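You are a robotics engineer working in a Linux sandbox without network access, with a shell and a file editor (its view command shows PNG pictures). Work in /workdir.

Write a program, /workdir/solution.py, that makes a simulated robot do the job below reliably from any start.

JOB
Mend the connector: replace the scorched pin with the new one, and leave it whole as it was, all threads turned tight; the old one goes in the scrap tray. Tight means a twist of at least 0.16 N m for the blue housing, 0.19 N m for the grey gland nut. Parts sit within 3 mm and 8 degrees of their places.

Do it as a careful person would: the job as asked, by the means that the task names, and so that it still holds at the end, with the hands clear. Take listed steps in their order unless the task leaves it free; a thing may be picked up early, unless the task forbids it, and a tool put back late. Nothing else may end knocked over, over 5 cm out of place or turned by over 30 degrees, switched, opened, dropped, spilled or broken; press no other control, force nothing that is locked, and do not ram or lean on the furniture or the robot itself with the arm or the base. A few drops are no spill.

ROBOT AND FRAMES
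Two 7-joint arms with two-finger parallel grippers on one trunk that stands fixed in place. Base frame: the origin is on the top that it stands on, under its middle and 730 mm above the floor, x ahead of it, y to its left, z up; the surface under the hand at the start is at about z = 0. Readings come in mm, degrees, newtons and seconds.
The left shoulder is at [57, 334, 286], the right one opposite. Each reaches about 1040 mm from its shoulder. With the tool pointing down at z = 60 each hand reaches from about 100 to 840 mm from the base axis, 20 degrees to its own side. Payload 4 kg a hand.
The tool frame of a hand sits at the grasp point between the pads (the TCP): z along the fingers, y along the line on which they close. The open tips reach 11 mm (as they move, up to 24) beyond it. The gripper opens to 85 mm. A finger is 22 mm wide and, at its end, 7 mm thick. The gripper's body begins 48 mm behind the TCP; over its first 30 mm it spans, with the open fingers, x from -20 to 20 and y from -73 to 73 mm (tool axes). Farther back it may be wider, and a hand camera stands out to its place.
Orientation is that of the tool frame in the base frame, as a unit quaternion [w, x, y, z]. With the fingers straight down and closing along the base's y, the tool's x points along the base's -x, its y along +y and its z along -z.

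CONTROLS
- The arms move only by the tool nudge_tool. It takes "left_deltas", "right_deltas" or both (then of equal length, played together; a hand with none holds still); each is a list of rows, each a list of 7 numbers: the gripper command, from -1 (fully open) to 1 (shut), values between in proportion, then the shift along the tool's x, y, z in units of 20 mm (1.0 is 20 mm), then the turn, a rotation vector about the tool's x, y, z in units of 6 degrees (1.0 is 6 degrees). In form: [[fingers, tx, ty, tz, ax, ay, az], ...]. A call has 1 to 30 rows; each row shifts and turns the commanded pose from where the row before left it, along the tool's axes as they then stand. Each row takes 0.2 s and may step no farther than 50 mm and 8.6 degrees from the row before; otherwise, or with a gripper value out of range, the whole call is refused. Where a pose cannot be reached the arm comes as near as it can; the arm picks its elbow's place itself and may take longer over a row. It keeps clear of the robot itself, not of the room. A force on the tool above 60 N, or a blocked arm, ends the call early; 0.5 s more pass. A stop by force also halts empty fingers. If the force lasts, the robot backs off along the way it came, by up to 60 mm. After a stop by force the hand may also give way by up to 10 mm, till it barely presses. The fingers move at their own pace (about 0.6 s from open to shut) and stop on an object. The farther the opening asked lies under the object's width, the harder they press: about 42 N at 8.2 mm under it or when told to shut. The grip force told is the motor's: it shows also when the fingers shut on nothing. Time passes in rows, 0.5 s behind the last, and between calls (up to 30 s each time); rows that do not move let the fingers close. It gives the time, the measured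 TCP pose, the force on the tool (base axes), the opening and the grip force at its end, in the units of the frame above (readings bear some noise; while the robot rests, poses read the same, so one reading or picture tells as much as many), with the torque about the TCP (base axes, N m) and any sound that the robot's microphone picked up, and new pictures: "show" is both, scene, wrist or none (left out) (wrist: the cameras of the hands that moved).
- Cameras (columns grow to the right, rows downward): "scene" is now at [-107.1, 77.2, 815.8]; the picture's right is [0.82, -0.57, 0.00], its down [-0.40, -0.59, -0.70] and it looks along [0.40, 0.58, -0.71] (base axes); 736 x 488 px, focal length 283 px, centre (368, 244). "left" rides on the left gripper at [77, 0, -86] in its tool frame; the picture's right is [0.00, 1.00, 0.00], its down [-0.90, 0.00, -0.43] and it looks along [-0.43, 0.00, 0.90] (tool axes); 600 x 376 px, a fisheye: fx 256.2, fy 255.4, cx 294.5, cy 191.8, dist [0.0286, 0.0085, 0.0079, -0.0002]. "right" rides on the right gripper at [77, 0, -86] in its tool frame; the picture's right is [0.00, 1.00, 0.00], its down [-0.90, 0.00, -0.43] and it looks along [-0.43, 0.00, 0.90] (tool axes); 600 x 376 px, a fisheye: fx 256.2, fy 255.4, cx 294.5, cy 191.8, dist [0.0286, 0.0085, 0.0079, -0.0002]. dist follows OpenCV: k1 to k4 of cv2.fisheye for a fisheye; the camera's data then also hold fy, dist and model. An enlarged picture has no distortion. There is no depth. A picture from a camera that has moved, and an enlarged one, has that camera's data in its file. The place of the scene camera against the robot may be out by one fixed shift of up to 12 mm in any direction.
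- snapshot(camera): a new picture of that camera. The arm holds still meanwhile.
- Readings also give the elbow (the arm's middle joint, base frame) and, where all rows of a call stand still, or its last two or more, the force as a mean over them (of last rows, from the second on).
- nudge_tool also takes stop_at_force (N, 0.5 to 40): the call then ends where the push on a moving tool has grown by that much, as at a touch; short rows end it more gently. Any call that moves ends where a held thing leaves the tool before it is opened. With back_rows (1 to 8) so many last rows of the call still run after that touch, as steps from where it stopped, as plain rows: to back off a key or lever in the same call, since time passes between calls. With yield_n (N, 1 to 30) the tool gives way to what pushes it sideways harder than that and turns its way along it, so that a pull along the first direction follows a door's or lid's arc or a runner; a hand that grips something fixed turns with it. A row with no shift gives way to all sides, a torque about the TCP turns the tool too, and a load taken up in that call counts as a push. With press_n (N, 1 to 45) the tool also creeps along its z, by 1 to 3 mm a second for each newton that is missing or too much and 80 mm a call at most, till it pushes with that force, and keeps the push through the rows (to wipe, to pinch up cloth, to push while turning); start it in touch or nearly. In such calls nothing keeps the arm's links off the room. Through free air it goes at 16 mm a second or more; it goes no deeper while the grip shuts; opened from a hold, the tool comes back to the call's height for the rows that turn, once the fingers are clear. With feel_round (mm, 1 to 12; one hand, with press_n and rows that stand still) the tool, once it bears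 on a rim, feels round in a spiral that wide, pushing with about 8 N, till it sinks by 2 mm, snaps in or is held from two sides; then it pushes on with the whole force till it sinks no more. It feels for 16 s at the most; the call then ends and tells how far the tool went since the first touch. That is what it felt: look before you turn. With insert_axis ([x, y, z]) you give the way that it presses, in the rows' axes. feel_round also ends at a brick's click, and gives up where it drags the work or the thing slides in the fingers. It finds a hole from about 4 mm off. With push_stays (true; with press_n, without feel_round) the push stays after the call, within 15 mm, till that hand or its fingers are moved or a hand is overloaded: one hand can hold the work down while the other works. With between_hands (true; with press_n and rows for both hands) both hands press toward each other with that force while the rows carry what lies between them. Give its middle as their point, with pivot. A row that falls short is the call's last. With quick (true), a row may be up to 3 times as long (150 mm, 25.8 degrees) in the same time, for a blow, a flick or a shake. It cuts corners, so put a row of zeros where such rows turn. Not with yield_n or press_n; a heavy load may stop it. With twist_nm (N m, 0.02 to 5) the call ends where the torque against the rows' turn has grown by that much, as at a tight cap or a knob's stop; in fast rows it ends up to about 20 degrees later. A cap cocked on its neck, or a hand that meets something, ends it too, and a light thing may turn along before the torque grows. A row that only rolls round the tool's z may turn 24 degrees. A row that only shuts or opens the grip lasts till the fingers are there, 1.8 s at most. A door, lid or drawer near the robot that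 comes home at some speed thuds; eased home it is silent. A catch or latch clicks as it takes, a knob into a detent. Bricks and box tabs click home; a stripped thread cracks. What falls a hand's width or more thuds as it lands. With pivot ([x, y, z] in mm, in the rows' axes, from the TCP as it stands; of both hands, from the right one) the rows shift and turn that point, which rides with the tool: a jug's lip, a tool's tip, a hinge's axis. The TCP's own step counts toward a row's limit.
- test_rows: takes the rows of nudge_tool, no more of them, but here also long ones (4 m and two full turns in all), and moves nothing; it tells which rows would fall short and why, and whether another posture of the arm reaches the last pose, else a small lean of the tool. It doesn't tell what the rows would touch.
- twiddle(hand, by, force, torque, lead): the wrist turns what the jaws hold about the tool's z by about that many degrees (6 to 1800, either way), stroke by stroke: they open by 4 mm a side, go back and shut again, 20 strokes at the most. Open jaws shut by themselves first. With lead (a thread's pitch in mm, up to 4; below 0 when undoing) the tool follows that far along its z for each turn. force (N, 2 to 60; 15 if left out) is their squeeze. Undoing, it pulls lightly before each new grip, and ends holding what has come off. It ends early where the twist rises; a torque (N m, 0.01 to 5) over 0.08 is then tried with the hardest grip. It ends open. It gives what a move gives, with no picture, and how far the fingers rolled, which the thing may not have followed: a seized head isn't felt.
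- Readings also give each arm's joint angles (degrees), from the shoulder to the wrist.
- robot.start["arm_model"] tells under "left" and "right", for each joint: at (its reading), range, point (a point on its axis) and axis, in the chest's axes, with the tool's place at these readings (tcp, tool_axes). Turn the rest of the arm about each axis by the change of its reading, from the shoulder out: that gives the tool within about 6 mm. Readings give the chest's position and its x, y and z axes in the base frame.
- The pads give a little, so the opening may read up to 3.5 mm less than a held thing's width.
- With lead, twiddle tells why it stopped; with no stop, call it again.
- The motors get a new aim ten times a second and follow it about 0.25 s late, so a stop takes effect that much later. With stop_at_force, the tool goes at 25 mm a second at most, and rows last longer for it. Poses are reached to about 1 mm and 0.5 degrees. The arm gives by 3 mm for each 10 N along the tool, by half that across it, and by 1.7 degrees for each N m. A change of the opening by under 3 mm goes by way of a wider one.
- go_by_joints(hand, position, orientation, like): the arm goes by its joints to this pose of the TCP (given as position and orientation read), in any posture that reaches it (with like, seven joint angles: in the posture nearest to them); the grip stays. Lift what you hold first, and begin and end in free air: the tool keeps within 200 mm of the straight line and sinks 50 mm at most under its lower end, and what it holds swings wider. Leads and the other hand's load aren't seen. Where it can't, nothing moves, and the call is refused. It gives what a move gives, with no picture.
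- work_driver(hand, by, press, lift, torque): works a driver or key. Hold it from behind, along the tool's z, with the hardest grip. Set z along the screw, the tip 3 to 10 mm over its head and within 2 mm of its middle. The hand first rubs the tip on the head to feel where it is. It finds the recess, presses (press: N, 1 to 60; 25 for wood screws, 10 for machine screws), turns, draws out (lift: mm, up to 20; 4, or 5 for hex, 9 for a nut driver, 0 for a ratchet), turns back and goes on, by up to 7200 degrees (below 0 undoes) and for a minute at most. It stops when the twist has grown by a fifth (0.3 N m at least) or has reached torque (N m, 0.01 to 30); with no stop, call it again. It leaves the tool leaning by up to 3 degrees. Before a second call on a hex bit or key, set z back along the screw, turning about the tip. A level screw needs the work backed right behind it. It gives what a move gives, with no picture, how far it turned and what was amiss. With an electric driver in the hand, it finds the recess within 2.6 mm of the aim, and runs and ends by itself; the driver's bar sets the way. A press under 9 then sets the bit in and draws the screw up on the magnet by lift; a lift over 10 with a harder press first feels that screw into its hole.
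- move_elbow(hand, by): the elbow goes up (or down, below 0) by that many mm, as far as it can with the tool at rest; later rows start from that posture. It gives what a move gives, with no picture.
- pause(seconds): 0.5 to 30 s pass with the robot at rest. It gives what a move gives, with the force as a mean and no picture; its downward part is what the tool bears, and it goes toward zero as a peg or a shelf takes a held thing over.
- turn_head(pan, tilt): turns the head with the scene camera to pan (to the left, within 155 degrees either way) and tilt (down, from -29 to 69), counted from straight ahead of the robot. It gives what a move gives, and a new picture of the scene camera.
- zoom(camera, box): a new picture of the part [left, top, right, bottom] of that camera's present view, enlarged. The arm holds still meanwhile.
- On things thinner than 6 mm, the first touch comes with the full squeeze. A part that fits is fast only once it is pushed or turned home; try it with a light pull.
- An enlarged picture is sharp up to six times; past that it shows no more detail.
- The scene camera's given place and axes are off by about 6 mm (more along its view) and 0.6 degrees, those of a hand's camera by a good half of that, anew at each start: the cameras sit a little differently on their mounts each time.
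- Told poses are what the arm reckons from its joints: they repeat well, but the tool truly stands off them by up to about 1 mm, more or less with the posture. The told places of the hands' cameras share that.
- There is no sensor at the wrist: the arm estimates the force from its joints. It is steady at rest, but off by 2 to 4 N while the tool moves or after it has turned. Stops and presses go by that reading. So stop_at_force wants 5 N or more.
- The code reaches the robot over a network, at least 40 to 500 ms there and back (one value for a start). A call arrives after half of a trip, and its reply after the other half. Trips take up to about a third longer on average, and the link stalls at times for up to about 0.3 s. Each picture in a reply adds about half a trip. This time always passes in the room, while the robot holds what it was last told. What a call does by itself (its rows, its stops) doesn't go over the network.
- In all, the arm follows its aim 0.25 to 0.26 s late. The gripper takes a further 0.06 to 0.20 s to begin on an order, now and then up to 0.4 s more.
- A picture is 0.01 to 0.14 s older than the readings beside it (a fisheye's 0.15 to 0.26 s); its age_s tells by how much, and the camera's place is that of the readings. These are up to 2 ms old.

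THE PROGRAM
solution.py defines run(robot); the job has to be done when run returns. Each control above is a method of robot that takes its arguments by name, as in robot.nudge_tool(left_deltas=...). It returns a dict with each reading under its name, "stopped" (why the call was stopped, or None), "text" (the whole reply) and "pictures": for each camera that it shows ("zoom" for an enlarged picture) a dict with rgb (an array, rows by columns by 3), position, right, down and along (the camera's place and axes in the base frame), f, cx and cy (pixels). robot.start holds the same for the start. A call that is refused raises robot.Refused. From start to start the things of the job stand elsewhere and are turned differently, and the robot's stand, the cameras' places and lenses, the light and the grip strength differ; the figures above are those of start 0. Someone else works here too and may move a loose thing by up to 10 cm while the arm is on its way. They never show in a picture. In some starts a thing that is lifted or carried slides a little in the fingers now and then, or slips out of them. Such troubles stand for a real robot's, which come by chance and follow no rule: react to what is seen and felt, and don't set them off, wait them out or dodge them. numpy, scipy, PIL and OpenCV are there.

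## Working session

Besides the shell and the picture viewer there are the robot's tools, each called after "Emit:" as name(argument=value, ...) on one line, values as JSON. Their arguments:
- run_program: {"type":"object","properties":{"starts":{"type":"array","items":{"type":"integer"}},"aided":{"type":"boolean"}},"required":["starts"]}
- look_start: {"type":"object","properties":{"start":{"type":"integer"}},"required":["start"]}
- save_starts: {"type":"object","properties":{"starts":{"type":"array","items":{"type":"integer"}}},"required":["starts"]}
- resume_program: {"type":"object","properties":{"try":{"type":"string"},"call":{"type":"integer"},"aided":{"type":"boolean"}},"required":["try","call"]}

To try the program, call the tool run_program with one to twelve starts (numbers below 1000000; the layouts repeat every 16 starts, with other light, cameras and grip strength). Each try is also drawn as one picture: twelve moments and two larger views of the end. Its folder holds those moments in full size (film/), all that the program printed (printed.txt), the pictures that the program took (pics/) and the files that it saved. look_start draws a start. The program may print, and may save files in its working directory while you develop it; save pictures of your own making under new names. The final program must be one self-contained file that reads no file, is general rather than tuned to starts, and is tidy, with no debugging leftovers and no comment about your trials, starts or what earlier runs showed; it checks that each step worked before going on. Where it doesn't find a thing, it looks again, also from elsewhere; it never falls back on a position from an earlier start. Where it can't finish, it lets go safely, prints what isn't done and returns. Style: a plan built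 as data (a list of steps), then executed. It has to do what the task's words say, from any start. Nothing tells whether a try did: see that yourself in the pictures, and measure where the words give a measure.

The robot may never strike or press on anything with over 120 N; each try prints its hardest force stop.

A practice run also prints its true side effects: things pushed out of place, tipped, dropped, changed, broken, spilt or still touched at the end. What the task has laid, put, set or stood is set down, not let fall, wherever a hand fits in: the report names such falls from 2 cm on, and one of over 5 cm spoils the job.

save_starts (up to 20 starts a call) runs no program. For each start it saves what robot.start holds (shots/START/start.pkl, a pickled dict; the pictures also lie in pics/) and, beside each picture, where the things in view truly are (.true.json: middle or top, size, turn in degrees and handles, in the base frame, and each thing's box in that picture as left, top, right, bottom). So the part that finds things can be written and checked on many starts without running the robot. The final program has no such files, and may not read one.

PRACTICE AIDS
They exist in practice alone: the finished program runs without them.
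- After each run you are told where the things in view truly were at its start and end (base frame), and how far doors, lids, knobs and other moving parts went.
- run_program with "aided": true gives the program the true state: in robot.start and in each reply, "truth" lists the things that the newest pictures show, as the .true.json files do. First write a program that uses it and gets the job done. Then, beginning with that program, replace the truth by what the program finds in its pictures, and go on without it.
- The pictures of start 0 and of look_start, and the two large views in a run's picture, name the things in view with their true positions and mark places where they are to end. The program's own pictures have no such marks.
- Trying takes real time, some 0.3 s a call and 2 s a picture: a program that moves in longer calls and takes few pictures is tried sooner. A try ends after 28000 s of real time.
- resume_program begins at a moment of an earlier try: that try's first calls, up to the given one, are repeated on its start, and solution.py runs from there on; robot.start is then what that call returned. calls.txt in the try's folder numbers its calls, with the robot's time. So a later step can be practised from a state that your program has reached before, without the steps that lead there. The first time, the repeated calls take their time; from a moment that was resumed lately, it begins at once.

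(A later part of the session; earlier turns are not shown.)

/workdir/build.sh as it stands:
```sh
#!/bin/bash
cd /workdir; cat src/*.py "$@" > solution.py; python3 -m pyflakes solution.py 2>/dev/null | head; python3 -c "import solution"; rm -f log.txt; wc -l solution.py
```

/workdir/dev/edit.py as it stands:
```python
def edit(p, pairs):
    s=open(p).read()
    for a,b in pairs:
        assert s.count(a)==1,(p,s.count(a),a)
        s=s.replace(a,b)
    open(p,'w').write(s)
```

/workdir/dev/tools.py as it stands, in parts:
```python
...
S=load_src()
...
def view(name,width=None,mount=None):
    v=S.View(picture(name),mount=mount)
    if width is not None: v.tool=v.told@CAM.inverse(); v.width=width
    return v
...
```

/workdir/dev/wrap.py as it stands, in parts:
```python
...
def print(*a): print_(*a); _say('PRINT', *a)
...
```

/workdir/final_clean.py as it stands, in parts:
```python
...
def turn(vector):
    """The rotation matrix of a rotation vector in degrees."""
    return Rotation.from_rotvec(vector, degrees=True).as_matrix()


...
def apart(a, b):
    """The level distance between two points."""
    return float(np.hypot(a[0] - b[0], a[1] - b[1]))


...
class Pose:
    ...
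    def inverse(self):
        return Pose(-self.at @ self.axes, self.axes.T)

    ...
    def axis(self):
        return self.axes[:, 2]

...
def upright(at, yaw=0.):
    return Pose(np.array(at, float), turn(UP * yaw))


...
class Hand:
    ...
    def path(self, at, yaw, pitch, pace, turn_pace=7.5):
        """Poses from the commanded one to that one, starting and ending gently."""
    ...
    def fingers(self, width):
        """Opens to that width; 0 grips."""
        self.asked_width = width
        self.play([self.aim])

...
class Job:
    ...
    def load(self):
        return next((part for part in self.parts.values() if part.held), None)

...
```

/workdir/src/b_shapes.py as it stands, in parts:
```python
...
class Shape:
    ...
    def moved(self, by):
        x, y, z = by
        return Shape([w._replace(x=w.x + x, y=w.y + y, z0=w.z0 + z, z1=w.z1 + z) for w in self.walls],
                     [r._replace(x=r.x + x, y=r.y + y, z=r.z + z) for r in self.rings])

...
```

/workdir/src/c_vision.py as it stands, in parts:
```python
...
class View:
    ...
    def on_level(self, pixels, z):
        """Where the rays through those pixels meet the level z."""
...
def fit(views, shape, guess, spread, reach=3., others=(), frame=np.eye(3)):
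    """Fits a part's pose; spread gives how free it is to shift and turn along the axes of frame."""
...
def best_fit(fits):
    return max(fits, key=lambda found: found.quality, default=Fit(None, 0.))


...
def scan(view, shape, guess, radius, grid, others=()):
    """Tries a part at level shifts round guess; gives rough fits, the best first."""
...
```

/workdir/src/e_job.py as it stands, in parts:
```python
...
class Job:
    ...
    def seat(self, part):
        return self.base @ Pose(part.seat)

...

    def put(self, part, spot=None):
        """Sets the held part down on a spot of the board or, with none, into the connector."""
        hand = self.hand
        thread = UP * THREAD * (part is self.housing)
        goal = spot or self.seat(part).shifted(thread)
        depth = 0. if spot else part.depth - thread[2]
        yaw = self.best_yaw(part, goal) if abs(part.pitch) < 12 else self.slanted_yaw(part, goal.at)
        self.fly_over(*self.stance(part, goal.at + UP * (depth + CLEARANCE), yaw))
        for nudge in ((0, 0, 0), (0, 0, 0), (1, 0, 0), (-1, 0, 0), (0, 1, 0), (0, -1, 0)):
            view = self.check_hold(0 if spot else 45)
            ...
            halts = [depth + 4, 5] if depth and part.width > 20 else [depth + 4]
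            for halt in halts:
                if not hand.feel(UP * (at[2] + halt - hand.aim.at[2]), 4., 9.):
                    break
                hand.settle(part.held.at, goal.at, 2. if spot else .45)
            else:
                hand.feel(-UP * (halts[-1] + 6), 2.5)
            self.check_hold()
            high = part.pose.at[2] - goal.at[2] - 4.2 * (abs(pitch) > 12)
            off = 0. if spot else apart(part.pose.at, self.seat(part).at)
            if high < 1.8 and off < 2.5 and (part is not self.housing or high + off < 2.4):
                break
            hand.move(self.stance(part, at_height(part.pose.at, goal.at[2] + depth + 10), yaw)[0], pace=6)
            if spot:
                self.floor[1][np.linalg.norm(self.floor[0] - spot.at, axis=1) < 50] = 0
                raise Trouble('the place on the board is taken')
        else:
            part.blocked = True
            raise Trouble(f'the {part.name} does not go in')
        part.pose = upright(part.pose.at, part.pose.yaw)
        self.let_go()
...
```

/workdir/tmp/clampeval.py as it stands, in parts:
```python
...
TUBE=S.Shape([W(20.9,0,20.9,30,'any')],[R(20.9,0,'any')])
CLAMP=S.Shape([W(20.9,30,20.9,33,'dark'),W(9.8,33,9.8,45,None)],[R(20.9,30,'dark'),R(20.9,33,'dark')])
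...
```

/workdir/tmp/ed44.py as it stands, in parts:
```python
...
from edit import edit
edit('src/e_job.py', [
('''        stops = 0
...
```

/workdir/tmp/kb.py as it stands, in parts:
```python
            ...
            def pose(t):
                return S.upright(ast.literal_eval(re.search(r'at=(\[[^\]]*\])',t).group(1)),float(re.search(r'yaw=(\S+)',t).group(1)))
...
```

View /workdir/tmp/a76.png

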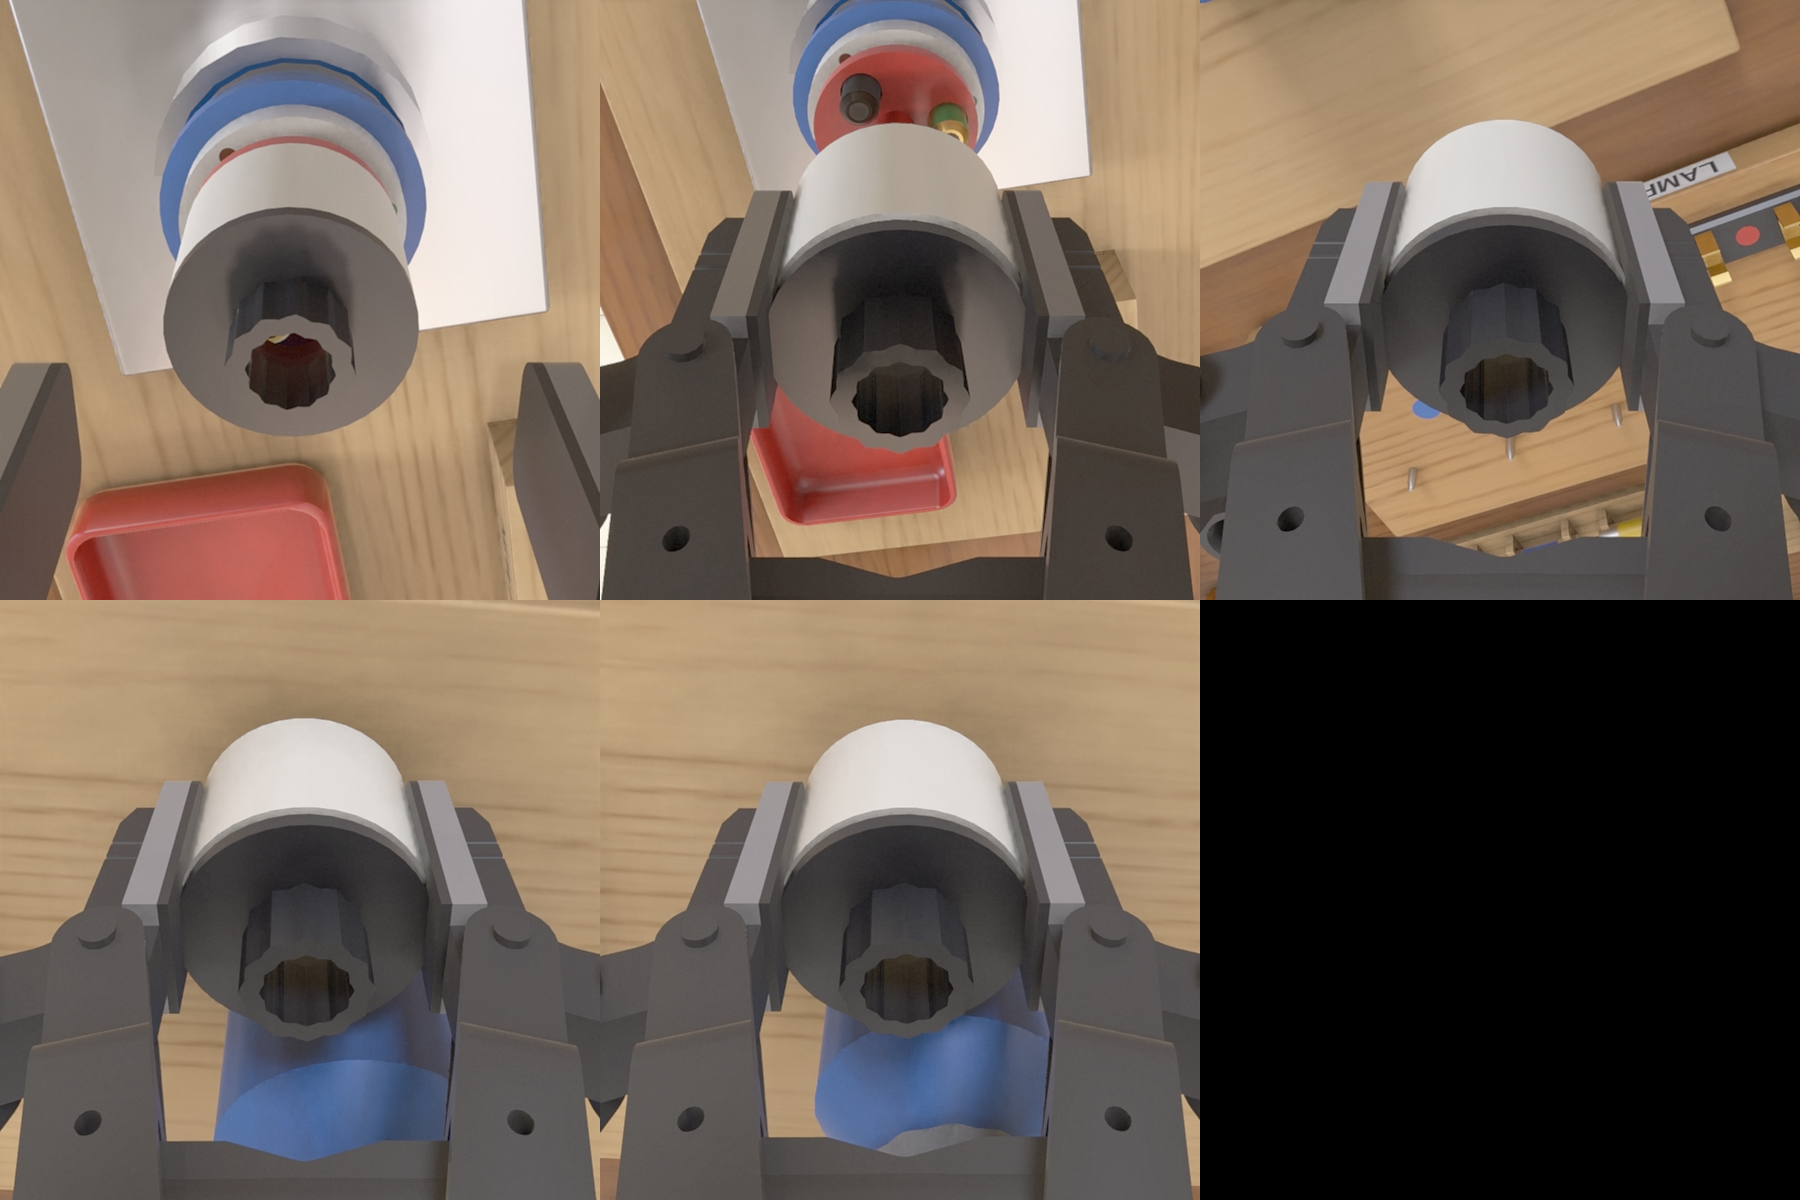

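```bash
cd /workdir && cat > tmp/gapeval.py <<'E'
import sys,pickle; sys.path[:0]=['dev','tmp']
from tools import *
from itertools import product
from multiprocessing import Pool
from clampeval import TUBE,CLAMP
UP=S.UP
def hold(v,held,forms):
    def best_of(guesses,forms):
        return S.best_fit(S.fit([v],sh,g,[3,.7,4,.5,4,0],3.,(),v.tool.axes) for sh,g in product(forms,guesses))
    best=best_of([v.tool@held],forms)
    if best.quality<.75:
        slid=best_of([v.tool@S.Pose(UP*s,S.turn([0,l,0]))@held for s,l in product(np.arange(-3,22,3),range(-10,11,5))],forms[:1])
        best=S.best_fit([best,slid,best_of([slid.pose],forms)])
    return (v.tool.inverse()@best.pose if best.quality>.55 else held),best.quality
def one(s):
    mount=S.Pose(np.array(s['mount'][0]),S.turn(s['mount'][1])); out=[]
    h0=h1=S.Pose(np.array([0,0,s['z']]),np.diag([-1.,1,-1]))
    for n in s['pics'][:9]:
        v=view(n,40.8,mount)
        h0,q0=hold(v,h0,[S.LINER]); h1,q1=hold(v,h1,[TUBE+CLAMP.moved(UP*g) for g in (0,2.5,5)])
        out.append((n,[[q,h.at[0],h.at[2]-s['z'],np.degrees(np.arctan2(h.axis[0],-h.axis[2]))] for h,q in ((h0,q0),(h1,q1))]))
    return out
if __name__=='__main__':
    sets=pickle.load(open('tmp/clampset.pkl','rb'))
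    with Pool(2) as p: res=p.map(one,sets)
    n=0
    for o in res:
        for name,(a,b) in o:
            n+=1
            if abs(a[2]-b[2])>.5 or abs(a[3]-b[3])>1 or '048' in name: print(name[5:17],name[-12:-9],'old q%.2f x%.1f dz%.1f p%.1f'%tuple(a),'| new q%.2f x%.1f dz%.1f p%.1f'%tuple(b))
    print(n)
E
time OMP_NUM_THREADS=1 python tmp/gapeval.py | tail -70
```

```text
028_start8/p 445 old q0.79 x-1.2 dz2.9 p0.0 | new q0.83 x-0.6 dz0.1 p5.4
028_start8/p 448 old q0.77 x-1.3 dz3.2 p-0.1 | new q0.82 x-0.8 dz0.6 p5.3
028_start8/p 454 old q0.81 x-1.3 dz3.2 p-0.1 | new q0.87 x-0.5 dz-0.2 p5.5
029_start2/p 084 old q0.94 x0.8 dz0.1 p-0.1 | new q0.95 x-0.7 dz3.2 p1.3
029_start2/p 086 old q0.94 x0.7 dz0.0 p0.1 | new q0.90 x-0.9 dz3.4 p1.4
030_start6/p 085 old q0.91 x-0.8 dz-0.7 p-0.7 | new q0.90 x-2.4 dz2.6 p0.8
030_start6/p 263 old q0.92 x0.2 dz-0.7 p-0.5 | new q0.94 x-1.3 dz2.5 p0.9
032_start12/ 353 old q0.92 x1.4 dz-0.7 p0.3 | new q0.93 x-0.1 dz2.4 p1.7
033_start0/p 288 old q0.94 x0.5 dz0.2 p-1.3 | new q0.94 x-1.2 dz3.5 p0.1
034_start35/ 204 old q0.93 x0.1 dz-0.8 p-0.2 | new q0.94 x-1.4 dz2.4 p1.2
034_start36/ 200 old q0.90 x-0.2 dz-1.0 p-0.2 | new q0.91 x-1.8 dz2.3 p1.2
036_start2/p 086 old q0.93 x0.4 dz-0.1 p-0.0 | new q0.94 x-1.1 dz3.0 p1.4
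039_start1/p 276 old q0.91 x1.9 dz-0.8 p0.0 | new q0.92 x0.6 dz2.4 p1.2
040_start42/ 090 old q0.94 x-0.9 dz-0.8 p-0.5 | new q0.93 x-2.4 dz2.2 p0.9
040_start42/ 095 old q0.92 x-0.9 dz-0.9 p-0.4 | new q0.84 x-2.9 dz2.7 p1.1
040_start42/ 101 old q0.95 x-1.0 dz-0.8 p-0.4 | new q0.87 x-2.8 dz2.7 p1.1
040_start43/ 211 old q0.78 x-1.4 dz-0.8 p2.8 | new q0.90 x-2.7 dz2.7 p0.9
040_start43/ 215 old q0.77 x-1.4 dz-0.8 p2.9 | new q0.90 x-2.8 dz2.8 p1.0
040_start43/ 224 old q0.76 x-1.4 dz-0.9 p2.9 | new q0.90 x-2.8 dz2.8 p1.0
040_start50/ 083 old q0.92 x-1.8 dz-0.6 p-0.5 | new q0.75 x-4.3 dz5.2 p2.1
040_start50/ 087 old q0.90 x-2.0 dz-0.5 p-0.3 | new q0.87 x-3.6 dz3.0 p1.1
040_start50/ 219 old q0.92 x-0.8 dz-1.8 p-0.5 | new q0.93 x-2.3 dz1.4 p0.9
043_start6/p 113 old q0.91 x-1.8 dz0.2 p-0.2 | new q0.89 x-3.1 dz3.4 p1.0
048_start76/ 082 old q0.79 x1.6 dz-4.1 p-0.8 | new q0.91 x-2.0 dz2.7 p2.0
048_start76/ 086 old q0.82 x1.5 dz-3.9 p-0.7 | new q0.90 x-0.6 dz-0.5 p2.8
048_start76/ 092 old q0.79 x1.5 dz-3.5 p-1.5 | new q0.88 x-0.4 dz-0.6 p2.4
048_start76/ 095 old q0.78 x1.4 dz-3.4 p-1.6 | new q0.87 x-2.2 dz3.4 p1.5
048_start76/ 099 old q0.84 x0.6 dz-3.0 p-1.5 | new q0.88 x-3.2 dz3.4 p4.0
048_start76/ 103 old q0.81 x0.6 dz-2.9 p-1.4 | new q0.83 x-3.3 dz3.4 p4.2
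048_start76/ 107 old q0.83 x0.6 dz-3.0 p-1.4 | new q0.85 x-3.2 dz3.3 p4.1
048_start76/ 110 old q0.84 x0.6 dz-3.0 p-1.4 | new q0.89 x-3.2 dz3.2 p4.0
048_start76/ 115 old q0.88 x0.5 dz-2.8 p-1.5 | new q0.84 x-3.4 dz3.5 p4.2
409
real	0m32.494s
user	0m56.925s
sys	0m0.824s
```

```bash
cd /workdir && cp -r src src_v7 && python - <<'E'
import sys
sys.path.insert(0,'dev')
from edit import edit
edit('src/e_job.py', [
("""            high = part.pose.at[2] - goal.at[2] - 4.2 * (abs(pitch) > 12)
            off = 0. if spot else apart(part.pose.at, self.seat(part).at)
            if high < 1.8 and off < 2.5 and (part is not self.housing or high + off < 2.4):
                break
""", """            if self.is_down(part, goal.at[2], spot):
                break
"""),
("""    def put(self, part, spot=None):
""", """    def is_down(self, part, level, on_board):
        \"\"\"Whether the held part has come down to that level.

        The liner's height is less sure than the others', as its loose clamp can ride up between the fingers.
        \"\"\"
        high = part.pose.at[2] - level - 4.2 * (abs(self.hand.pitch) > 12)
        if on_board:
            return high < 4.5
        off = apart(part.pose.at, self.seat(part).at)
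        if part is self.liner:
            return high < 5 and off < 3.5
        return high < 1.8 and off < 2.5 and (part is not self.housing or high + off < 2.4)

    def put(self, part, spot=None):
"""),
])
E
cat > dev/ridden.py <<'E'

# ======== development: the measuring error of a clamp that has ridden up
_check_hold = Job.check_hold
def check_hold(self, below=0.):
    part = self.load
    if part is self.liner and getattr(self, '_true', None) is not None and self._biased is part.held:
        part.held = self._true
    view = _check_hold(self, below)
    if part is self.liner:
        self._true = part.held
        part.held = self._biased = Pose(np.array([1.8, 0, -3.8])) @ part.held
        part.pose = view.tool @ part.held
    return view
Job.check_hold = check_hold
E
./build.sh dev/wrap.py dev/ridden.py; python - <<'E'
from PIL import Image, ImageDraw
import glob,os
fs=sorted(glob.glob('/workdir/runs/048_start72/pics/*.png'))
fs=[f for f in fs if 176<int(os.path.basename(f)[:3])<232]
print([os.path.basename(f) for f in fs])
W=330
im=Image.new('RGB',(W*5,W*3))
for i,f in enumerate(fs[:15]):
    a=Image.open(f).convert('RGB').resize((W,W)); ImageDraw.Draw(a).text((5,5),os.path.basename(f),fill='yellow'); im.paste(a,((i%5)*W,(i//5)*W))
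im.save('/workdir/tmp/s72.png')
E
```

```text
1674 solution.py
['188_zoom.png', '193_zoom.png', '194_zoom.png', '195_zoom.png', '196_zoom.png', '197_zoom.png', '198_zoom.png', '199_zoom.png', '201_zoom.png', '205_zoom.png', '211_zoom.png', '215_zoom.png', '222_zoom.png', '226_zoom.png', '229_zoom.png']
```

View /workdir/tmp/s72.png

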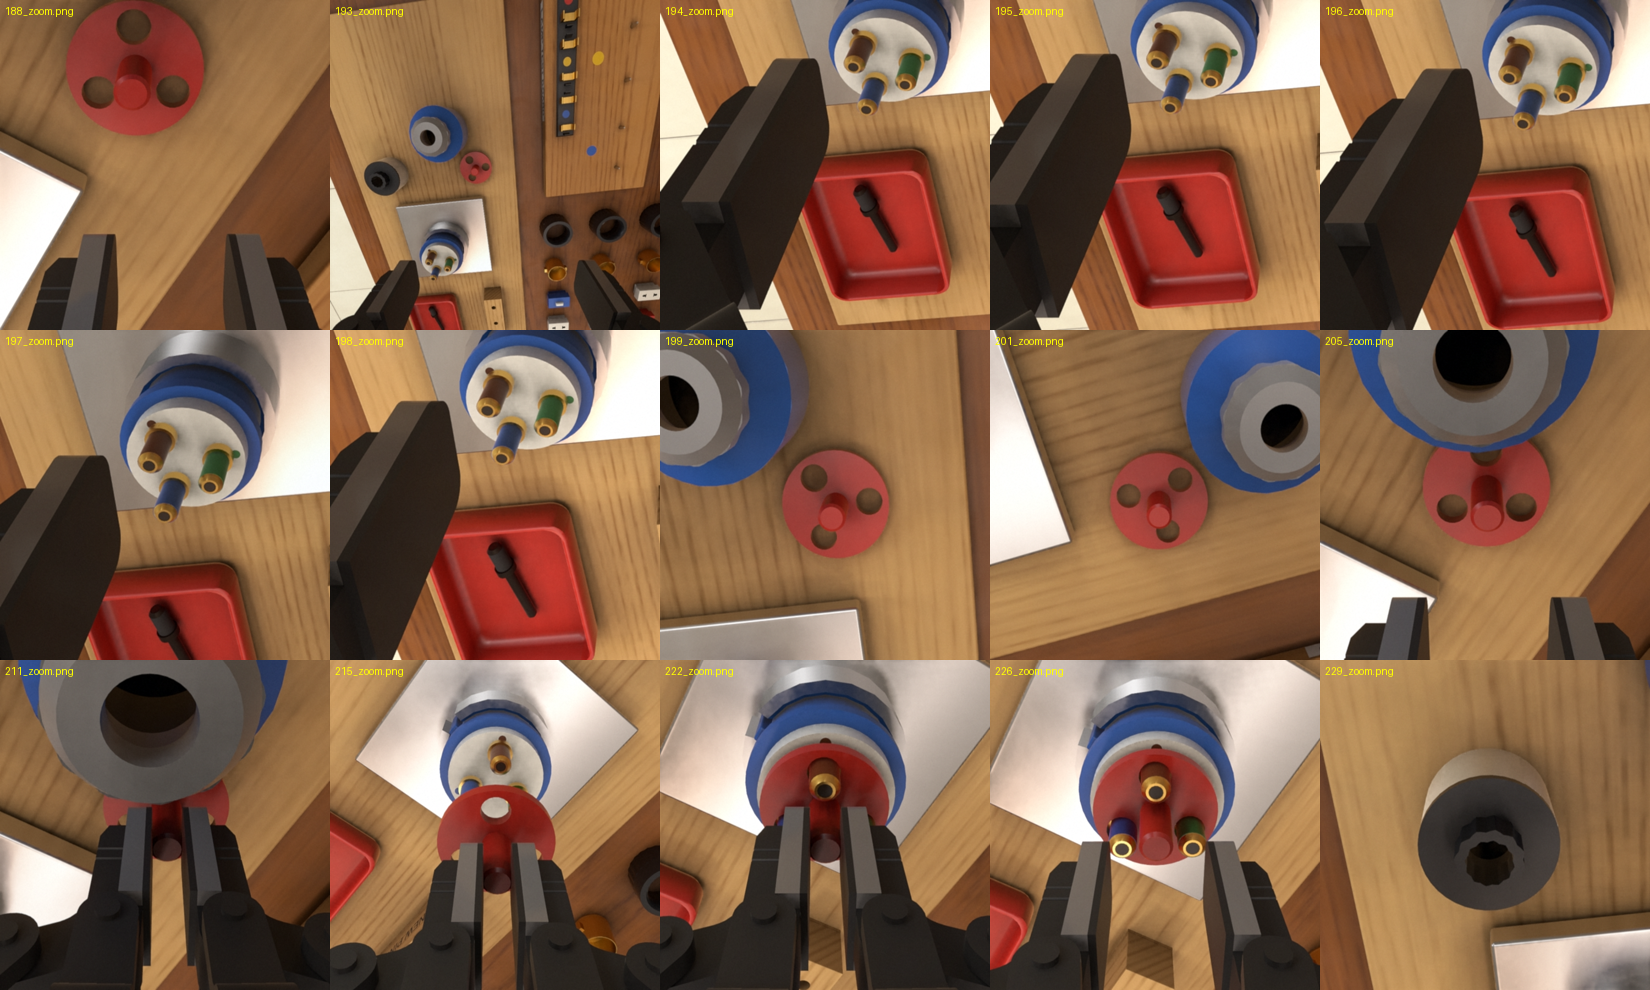

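Emit:
run_program(starts=[76,3,14], aided=true)

```text
start 76: the program ran to its end; ended at 534 s after 254 calls; force stops 0; side effects: none; picture: runs/050_start76/film.png
truly, at the start (base frame, mm): new pin middle [354.0, 424.0, 43.0], turned -135.0 degrees; blue shroud middle [399.0, 548.0, 49.0], turned -135.0 degrees; blue housing middle [400.0, 548.0, 105.0], turned -135.0 degrees; grey gland nut middle [400.0, 548.0, 143.0], turned -135.0 degrees; scrap top [251.0, 470.0, 14.0], turned -135.0 degrees; grey back box middle [346.0, 64.0, 13.0], turned -135.0 degrees; switch bar leaflet middle [513.0, -103.0, 133.0], turned -135.0 degrees; frame rest middle [410.0, 0.0, 5.0], turned -135.0 degrees; black grid middle [488.0, 78.0, 15.0], turned -135.0 degrees; white face plate middle [332.0, -78.0, 15.0], turned -135.0 degrees; red switch module middle [481.0, 184.0, 13.0], turned -135.0 degrees; grey dimmer module middle [428.0, 237.0, 14.0], turned -135.0 degrees; cream dimmer knob middle [247.0, -71.0, 8.0], turned -135.0 degrees; red rocker middle [209.0, -32.0, 6.0], turned -135.0 degrees; white outlet module middle [375.0, 290.0, 11.0], turned -135.0 degrees; white outlet module middle [523.0, 226.0, 11.0], turned -135.0 degrees
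truly, at the end (base frame, mm): new pin middle [404.0, 559.0, 63.0], turned -143.0 degrees; blue pin middle [388.0, 544.0, 63.0], turned -136.0 degrees; green pin middle [410.0, 538.0, 63.0], turned -135.0 degrees; black cord clamp middle [401.0, 546.0, 119.0], turned -141.0 degrees; blue shroud middle [400.0, 548.0, 49.0], turned -135.0 degrees; blue housing middle [400.0, 548.0, 105.0], turned 166.0 degrees; grey gland nut middle [400.0, 548.0, 143.0], turned 166.0 degrees; scorched pin middle [254.0, 472.0, 19.0], turned 151.0 degrees; scrap top [251.0, 470.0, 14.0], turned -135.0 degrees; steel holder middle [400.0, 548.0, 28.0], turned -135.0 degrees; repair work board middle [400.0, 548.0, 20.0], turned -135.0 degrees; grey back box middle [346.0, 64.0, 13.0], turned -135.0 degrees; black skirt ring middle [509.0, 431.0, 14.0], turned -135.0 degrees; switch bar leaflet middle [513.0, -103.0, 133.0], turned -135.0 degrees; frame rest middle [410.0, 0.0, 5.0], turned -135.0 degrees; black grid middle [488.0, 78.0, 15.0], turned -135.0 degrees
The connector is mended and the scorched pin lies in the scrap tray.

start 3: the program ran to its end; ended at 502 s after 254 calls; force stops 0; side effects: none; picture: runs/050_start3/film.png
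truly, at the start (base frame, mm): new pin middle [354.0, 424.0, 43.0], turned -135.0 degrees; black cord clamp middle [400.0, 548.0, 119.0], turned -135.0 degrees; blue shroud middle [399.0, 548.0, 49.0], turned -135.0 degrees; blue housing middle [400.0, 548.0, 105.0], turned -135.0 degrees; grey gland nut middle [400.0, 548.0, 143.0], turned -135.0 degrees; scrap top [251.0, 470.0, 14.0], turned -135.0 degrees; switch bar leaflet middle [513.0, -103.0, 133.0], turned -135.0 degrees; grey back box middle [346.0, 64.0, 13.0], turned -135.0 degrees; frame rest middle [410.0, 0.0, 5.0], turned -135.0 degrees; black grid middle [488.0, 78.0, 15.0], turned -135.0 degrees; steel holder middle [400.0, 548.0, 28.0], turned -135.0 degrees; black skirt ring middle [509.0, 431.0, 14.0], turned -135.0 degrees; white face plate middle [332.0, -78.0, 15.0], turned -135.0 degrees; brass lamp shell middle [460.0, 382.0, 13.0], turned -135.0 degrees; repair work board middle [400.0, 548.0, 20.0], turned -135.0 degrees; blue switch module middle [417.0, 332.0, 13.0], turned -135.0 degrees
truly, at the end (base frame, mm): new pin middle [404.0, 559.0, 63.0], turned -123.0 degrees; blue pin middle [386.0, 545.0, 63.0], turned -138.0 degrees; green pin middle [408.0, 538.0, 63.0], turned -138.0 degrees; red pin keeper middle [399.0, 547.0, 92.0], turned -138.0 degrees; black cord clamp middle [398.0, 547.0, 119.0], turned -138.0 degrees; blue shroud middle [399.0, 548.0, 49.0], turned -138.0 degrees; blue housing middle [400.0, 548.0, 105.0], turned 152.0 degrees; grey gland nut middle [400.0, 548.0, 143.0], turned 152.0 degrees; scorched pin middle [251.0, 468.0, 19.0], turned 153.0 degrees; scrap top [251.0, 468.0, 14.0], turned -135.0 degrees; steel holder middle [400.0, 548.0, 28.0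], turned -138.0 degrees; repair work board middle [400.0, 548.0, 20.0], turned -135.0 degrees; black skirt ring middle [509.0, 431.0, 14.0], turned -135.0 degrees; scrap tray middle [251.0, 468.0, 21.0], turned -135.0 degrees; brass lamp shell middle [460.0, 382.0, 13.0], turned -135.0 degrees; switch bar leaflet middle [513.0, -103.0, 133.0], turned -135.0 degrees
The connector is mended and the scorched pin lies in the scrap tray.

start 14: the program ran to its end; ended at 501 s after 258 calls; force stops 0; side effects: none; picture: runs/050_start14/film.png
truly, at the start (base frame, mm): new pin middle [389.0, 460.0, 43.0], turned -135.0 degrees; blue shroud middle [435.0, 584.0, 49.0], turned -135.0 degrees; blue housing middle [435.0, 583.0, 105.0], turned -135.0 degrees; grey gland nut middle [435.0, 583.0, 143.0], turned -135.0 degrees; scrap top [286.0, 506.0, 14.0], turned -135.0 degrees; switch bar leaflet middle [549.0, -68.0, 133.0], turned -135.0 degrees; white face plate middle [368.0, -42.0, 15.0], turned -135.0 degrees; grey back box middle [382.0, 99.0, 13.0], turned -135.0 degrees; frame rest middle [445.0, 35.0, 5.0], turned -135.0 degrees; cream dimmer knob middle [283.0, -35.0, 8.0], turned -135.0 degrees; red rocker middle [244.0, 4.0, 6.0], turned -135.0 degrees; orange lens middle [240.0, -78.0, 7.0], turned -135.0 degrees; black grid middle [523.0, 113.0, 15.0], turned -135.0 degrees; blue rocker middle [202.0, -39.0, 6.0], turned -135.0 degrees; blue terminal strip middle [173.0, 18.0, 8.0], turned -135.0 degrees; red terminal strip middle [138.0, 53.0, 8.0], turned -135.0 degrees
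truly, at the end (base frame, mm): new pin middle [439.0, 594.0, 63.0], turned -139.0 degrees; blue pin middle [421.0, 580.0, 63.0], turned -140.0 degrees; green pin middle [443.0, 572.0, 63.0], turned -140.0 degrees; white liner middle [434.0, 581.0, 98.0], turned -139.0 degrees; black cord clamp middle [434.0, 581.0, 119.0], turned -139.0 degrees; blue shroud middle [434.0, 583.0, 49.0], turned -139.0 degrees; blue housing middle [434.0, 582.0, 105.0], turned 152.0 degrees; grey gland nut middle [434.0, 582.0, 143.0], turned 152.0 degrees; scorched pin middle [287.0, 506.0, 19.0], turned 149.0 degrees; scrap top [286.0, 504.0, 14.0], turned -135.0 degrees; steel holder middle [434.0, 582.0, 28.0], turned -139.0 degrees; switch bar leaflet middle [549.0, -68.0, 133.0], turned -135.0 degrees; white face plate middle [368.0, -42.0, 15.0], turned -135.0 degrees; repair work board middle [435.0, 583.0, 20.0], turned -135.0 degrees; grey back box middle [382.0, 99.0, 13.0], turned -135.0 degrees; frame rest middle [445.0, 35.0, 5.0], turned -135.0 degrees
The connector is mended and the scorched pin lies in the scrap tray.
```

```bash
cd /workdir && ./build.sh && for s in 76 3 14; do echo == $s; sed -n '/STEP put back the liner/,/STEP put back the housing/p' runs/050_start$s/log.txt | grep -v "^#.*move<" | tail -14 | cut -c1-190; done
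```

```text
1585 solution.py
== 76
#181 settle<put<install t=361 p=[398.6, 546.3, 133.6] yaw=-160 pit=-0.1 f=[1.0, -2.0, 1.0] w=41.1 j=[-48, 27, -21, 0] 
      T white liner [400.0, 547.0, 100.0] -141.0 1 [85.0, 116.0]
      T black cord clamp [400.0, 547.0, 121.0] -141.0 1 [111.0, 131.0]
#182 feel<put<install t=363 p=[398.7, 546.4, 112.1] yaw=-160 pit=-0.1 f=[1.0, 1.0, -1.0] w=40.8 j=[-48, 29, -21, -2] 
      T white liner [400.0, 546.0, 98.0] -141.0 0 [83.0, 113.0]
      T black cord clamp [400.0, 546.0, 119.0] -141.0 1 [109.0, 129.0]
#183 feel<put<install t=364 p=[398.8, 546.1, 109.8] yaw=-160 pit=0.0 f=[-2.0, -0.0, 3.0] w=40.8 j=[-48, 30, -21, -2] stopped in row 4 (left hand): the force on the tool changed by as much as
#184 look<check_hold<check_hold<put<install zoom 
      fit LINER x1 q=0.93 at=[399.7, 546.0, 81.2] yaw=34.8 lean=1.0 hand=[0.4, -0.7, 28.6]
#185 fingers<let_go<put<install t=366 p=[398.8, 546.2, 109.8] yaw=-160 pit=0.0 f=[-1.0, -0.0, 0.0] w=62.9 j=[-48, 30, -21, -2] 
#187 look<remeasure<put<install zoom 
      fit BASE x1 q=0.93 at=[399.8, 547.5, 9.2] yaw=76.4 lean=0.0 hand=[1.3, -1.6, 147.1]
      fit LINER x4 q=0.86 at=[399.5, 546.0, 81.1] yaw=34.8 lean=0.2 hand=[0.4, -0.4, 75.2]
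STEP put back the housing
== 3
      T new pin [404.0, 560.0, 63.0] -121.0 3 [32.0, 95.0]
      T white liner [398.0, 546.0, 100.0] -135.0 0 [84.0, 115.0]
      T black cord clamp [398.0, 546.0, 120.0] -135.0 0 [111.0, 130.0]
#188 feel<put<install t=346 p=[396.3, 545.4, 112.0] yaw=-136 pit=-0.0 f=[0.0, -1.0, 0.0] w=41.5 j=[-23, 27, 12, -2] 
      T new pin [403.0, 560.0, 63.0] -121.0 0 [32.0, 94.0]
      T white liner [398.0, 547.0, 98.0] -135.0 0 [83.0, 113.0]
#189 feel<put<install t=347 p=[396.4, 545.9, 110.6] yaw=-136 pit=-0.0 f=[1.0, 1.0, 1.0] w=41.5 j=[-23, 27, 12, -2] stopped in row 4 (left hand): the force on the tool changed by as much as w
#190 look<check_hold<check_hold<put<install zoom 
      fit LINER x1 q=0.93 at=[397.1, 546.5, 82.5] yaw=43.8 lean=0.0 hand=[1.2, -0.4, 27.9]
#191 fingers<let_go<put<install t=349 p=[395.5, 545.4, 110.6] yaw=-136 pit=-0.0 f=[1.0, 0.0, -1.0] w=62.6 j=[-23, 27, 12, -2] 
#193 look<remeasure<put<install zoom 
      fit BASE x1 q=0.93 at=[398.3, 547.6, 9.7] yaw=73.8 lean=0.0 hand=[3.8, -1.3, 147.0]
      fit LINER x4 q=0.90 at=[396.4, 546.4, 81.6] yaw=43.8 lean=0.1 hand=[1.7, -1.7, 75.1]
STEP put back the housing
== 14
      T new pin [439.0, 596.0, 63.0] -134.0 3 [32.0, 95.0]
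      T white liner [434.0, 581.0, 99.0] -135.0 0 [84.0, 115.0]
      T black cord clamp [434.0, 581.0, 120.0] -135.0 1 [110.0, 130.0]
#187 feel<put<install t=342 p=[433.0, 579.7, 112.9] yaw=-132 pit=-0.2 f=[2.0, 1.0, -0.0] w=41.6 j=[-33, 32, 0, -13] 
#188 settle<put<install t=343 p=[433.1, 579.8, 112.8] yaw=-132 pit=0.0 f=[3.0, 1.0, -1.0] w=41.6 j=[-33, 32, 0, -13] 
      T new pin [438.0, 595.0, 63.0] -134.0 0 [32.0, 94.0]
#189 feel<put<install t=345 p=[433.3, 580.3, 111.4] yaw=-132 pit=0.0 f=[-0.0, -1.0, 1.0] w=41.6 j=[-33, 32, 0, -13] stopped in row 4 (left hand): the force on the tool changed by as much as 
#190 look<check_hold<check_hold<put<install zoom 
      fit LINER x1 q=0.95 at=[433.2, 580.3, 82.8] yaw=47.4 lean=1.0 hand=[0.9, -0.6, 28.7]
#191 fingers<let_go<put<install t=346 p=[433.3, 580.2, 111.3] yaw=-132 pit=0.0 f=[-0.0, -1.0, 0.0] w=62.5 j=[-33, 32, 0, -13] 
#193 look<remeasure<put<install zoom 
      fit BASE x1 q=0.91 at=[434.3, 582.3, 10.0] yaw=73.4 lean=0.0 hand=[3.3, -0.8, 147.9]
      fit LINER x4 q=0.91 at=[433.6, 580.2, 82.6] yaw=47.4 lean=0.3 hand=[1.4, -0.0, 75.3]
STEP put back the housing
```

```bash
cd /workdir && cat > tmp/a72.py <<'E'
import sys; sys.path[:0]=['dev','tmp']
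from tools import *
np.set_printoptions(precision=1,suppress=True)
D='runs/048_start72/pics/'
print(sorted(os.path.basename(f) for f in glob.glob(D+'*_zoom.png'))[18:36])
v=view(D+'188_zoom',24)
print('tool',v.tool.at, 'centre ray on board', v.on_level([300,300],22))
g=S.upright([*v.tool.at[:2],10],35)
r=S.scan(v,S.KEEPER,g,60,2.)
f=S.best_fit(S.fit([v],S.KEEPER,S.upright(r[0].pose.at,y),[3,3,5,0,0,3],3.) for y in range(0,120,10)); print('true',f.pose.at,f.quality)
for z in (4,7,10,13,16):
  g=S.upright([*v.tool.at[:2],z],35)
  gs=[g]+[x.pose for x in S.scan(v,S.KEEPER,g,6,2.)]
  for play in (0,4):
    b=S.best_fit(S.fit([v],S.KEEPER,S.upright(q.at,y),[3,3,.4,play,play,3],3.) for q in gs for y in range(0,120,10)); print(z,play,b.pose.at,round(b.quality,2),round(b.pose.lean,1))
E
python tmp/a72.py; sed -n 150,175p runs/048_start72/calls.txt | tr '\n' ';'
```

```text
['106_zoom.png', '112_zoom.png', '115_zoom.png', '120_zoom.png', '123_zoom.png', '128_zoom.png', '135_zoom.png', '139_zoom.png', '150_zoom.png', '153_zoom.png', '159_zoom.png', '163_zoom.png', '168_zoom.png', '171_zoom.png', '176_zoom.png', '188_zoom.png', '193_zoom.png', '194_zoom.png']
tool [510.5 550.4 101.2] centre ray on board [512.3 551.6  22. ]
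true [510.3 579.5   7.6] 0.9111959338188171
4 0 [506.  554.3   4. ] 0.11 0.0
4 4 [505.7 554.7   4. ] 0.11 0.5
7 0 [503.7 555.7   7. ] 0.15 0.0
7 4 [503.8 555.6   7. ] 0.12 1.1
10 0 [504.4 556.3  10. ] 0.13 0.0
10 4 [504.3 556.6  10. ] 0.15 1.3
13 0 [504.1 557.5  13. ] 0.12 0.0
13 4 [504.  557.6  13. ] 0.13 0.6
16 0 [507.7 555.9  16. ] 0.12 0.0
16 4 [507.7 556.   16. ] 0.13 0.9
150 337.2 s nudge_tool;151 338.4 s nudge_tool;152 339.6 s nudge_tool;153 341.1 s nudge_tool;154 342.6 s nudge_tool;155 344.3 s nudge_tool;156 346.1 s nudge_tool;157 346.5 s zoom;158 355.7 s nudge_tool;159 358.2 s nudge_tool;160 359.7 s nudge_tool;161 360.1 s zoom;162 361.1 s zoom;163 361.9 s zoom;164 362.8 s zoom;165 363.7 s zoom;166 364.6 s zoom;167 368.2 s zoom;168 372.4 s nudge_tool;169 372.7 s zoom;170 376.4 s nudge_tool;171 378.0 s nudge_tool;172 378.4 s zoom;173 384.0 s nudge_tool;174 387.7 s nudge_tool;175 388.9 s nudge_tool;
```

```bash
cd /workdir && python - <<'E'
from PIL import Image
im=Image.new('RGB',(800,400))
for i,n in enumerate(('176','188')):
    im.paste(Image.open(f'runs/048_start72/pics/{n}_zoom.png').convert('RGB').resize((400,400)),(400*i,0))
im.save('tmp/s72.png')
E
cat runs/048_start72/pics/176_zoom.json; echo; cat runs/048_start72/pics/188_zoom.json; echo; diff final_clean.py solution.py; awk 'length>120' solution.py; grep -c "development" solution.py; cp solution.py final_clean2.py
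```

```text
{"position": [527.7, 625.6, 218.7], "right": [0.9676, -0.2526, 0.0034], "down": [-0.2297, -0.8741, 0.4281], "along": [-0.1052, -0.415, -0.9038], "f": 1266.1, "cx": 281.0, "cy": 405.0, "age_s": 0.168}
{"position": [529.6, 624.7, 187.5], "right": [0.9675, -0.2529, 0.0034], "down": [-0.2301, -0.8741, 0.4279], "along": [-0.1052, -0.4147, -0.9038], "f": 1093.7, "cx": 292.7, "cy": 317.6, "age_s": 0.186}
1248a1249,1261
>     def is_down(self, part, level, on_board):
>         """Whether the held part has come down to that level.
> 
>         The liner's height is less sure than the others', as its loose clamp can ride up between the fingers.
>         """
>         high = part.pose.at[2] - level - 4.2 * (abs(self.hand.pitch) > 12)
>         if on_board:
>             return high < 4.5
>         off = apart(part.pose.at, self.seat(part).at)
>         if part is self.liner:
>             return high < 5 and off < 3.5
>         return high < 1.8 and off < 2.5 and (part is not self.housing or high + off < 2.4)
> 
1277,1279c1290
<             high = part.pose.at[2] - goal.at[2] - 4.2 * (abs(pitch) > 12)
<             off = 0. if spot else apart(part.pose.at, self.seat(part).at)
<             if high < 1.8 and off < 2.5 and (part is not self.housing or high + off < 2.4):
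---
>             if self.is_down(part, goal.at[2], spot):
0
```

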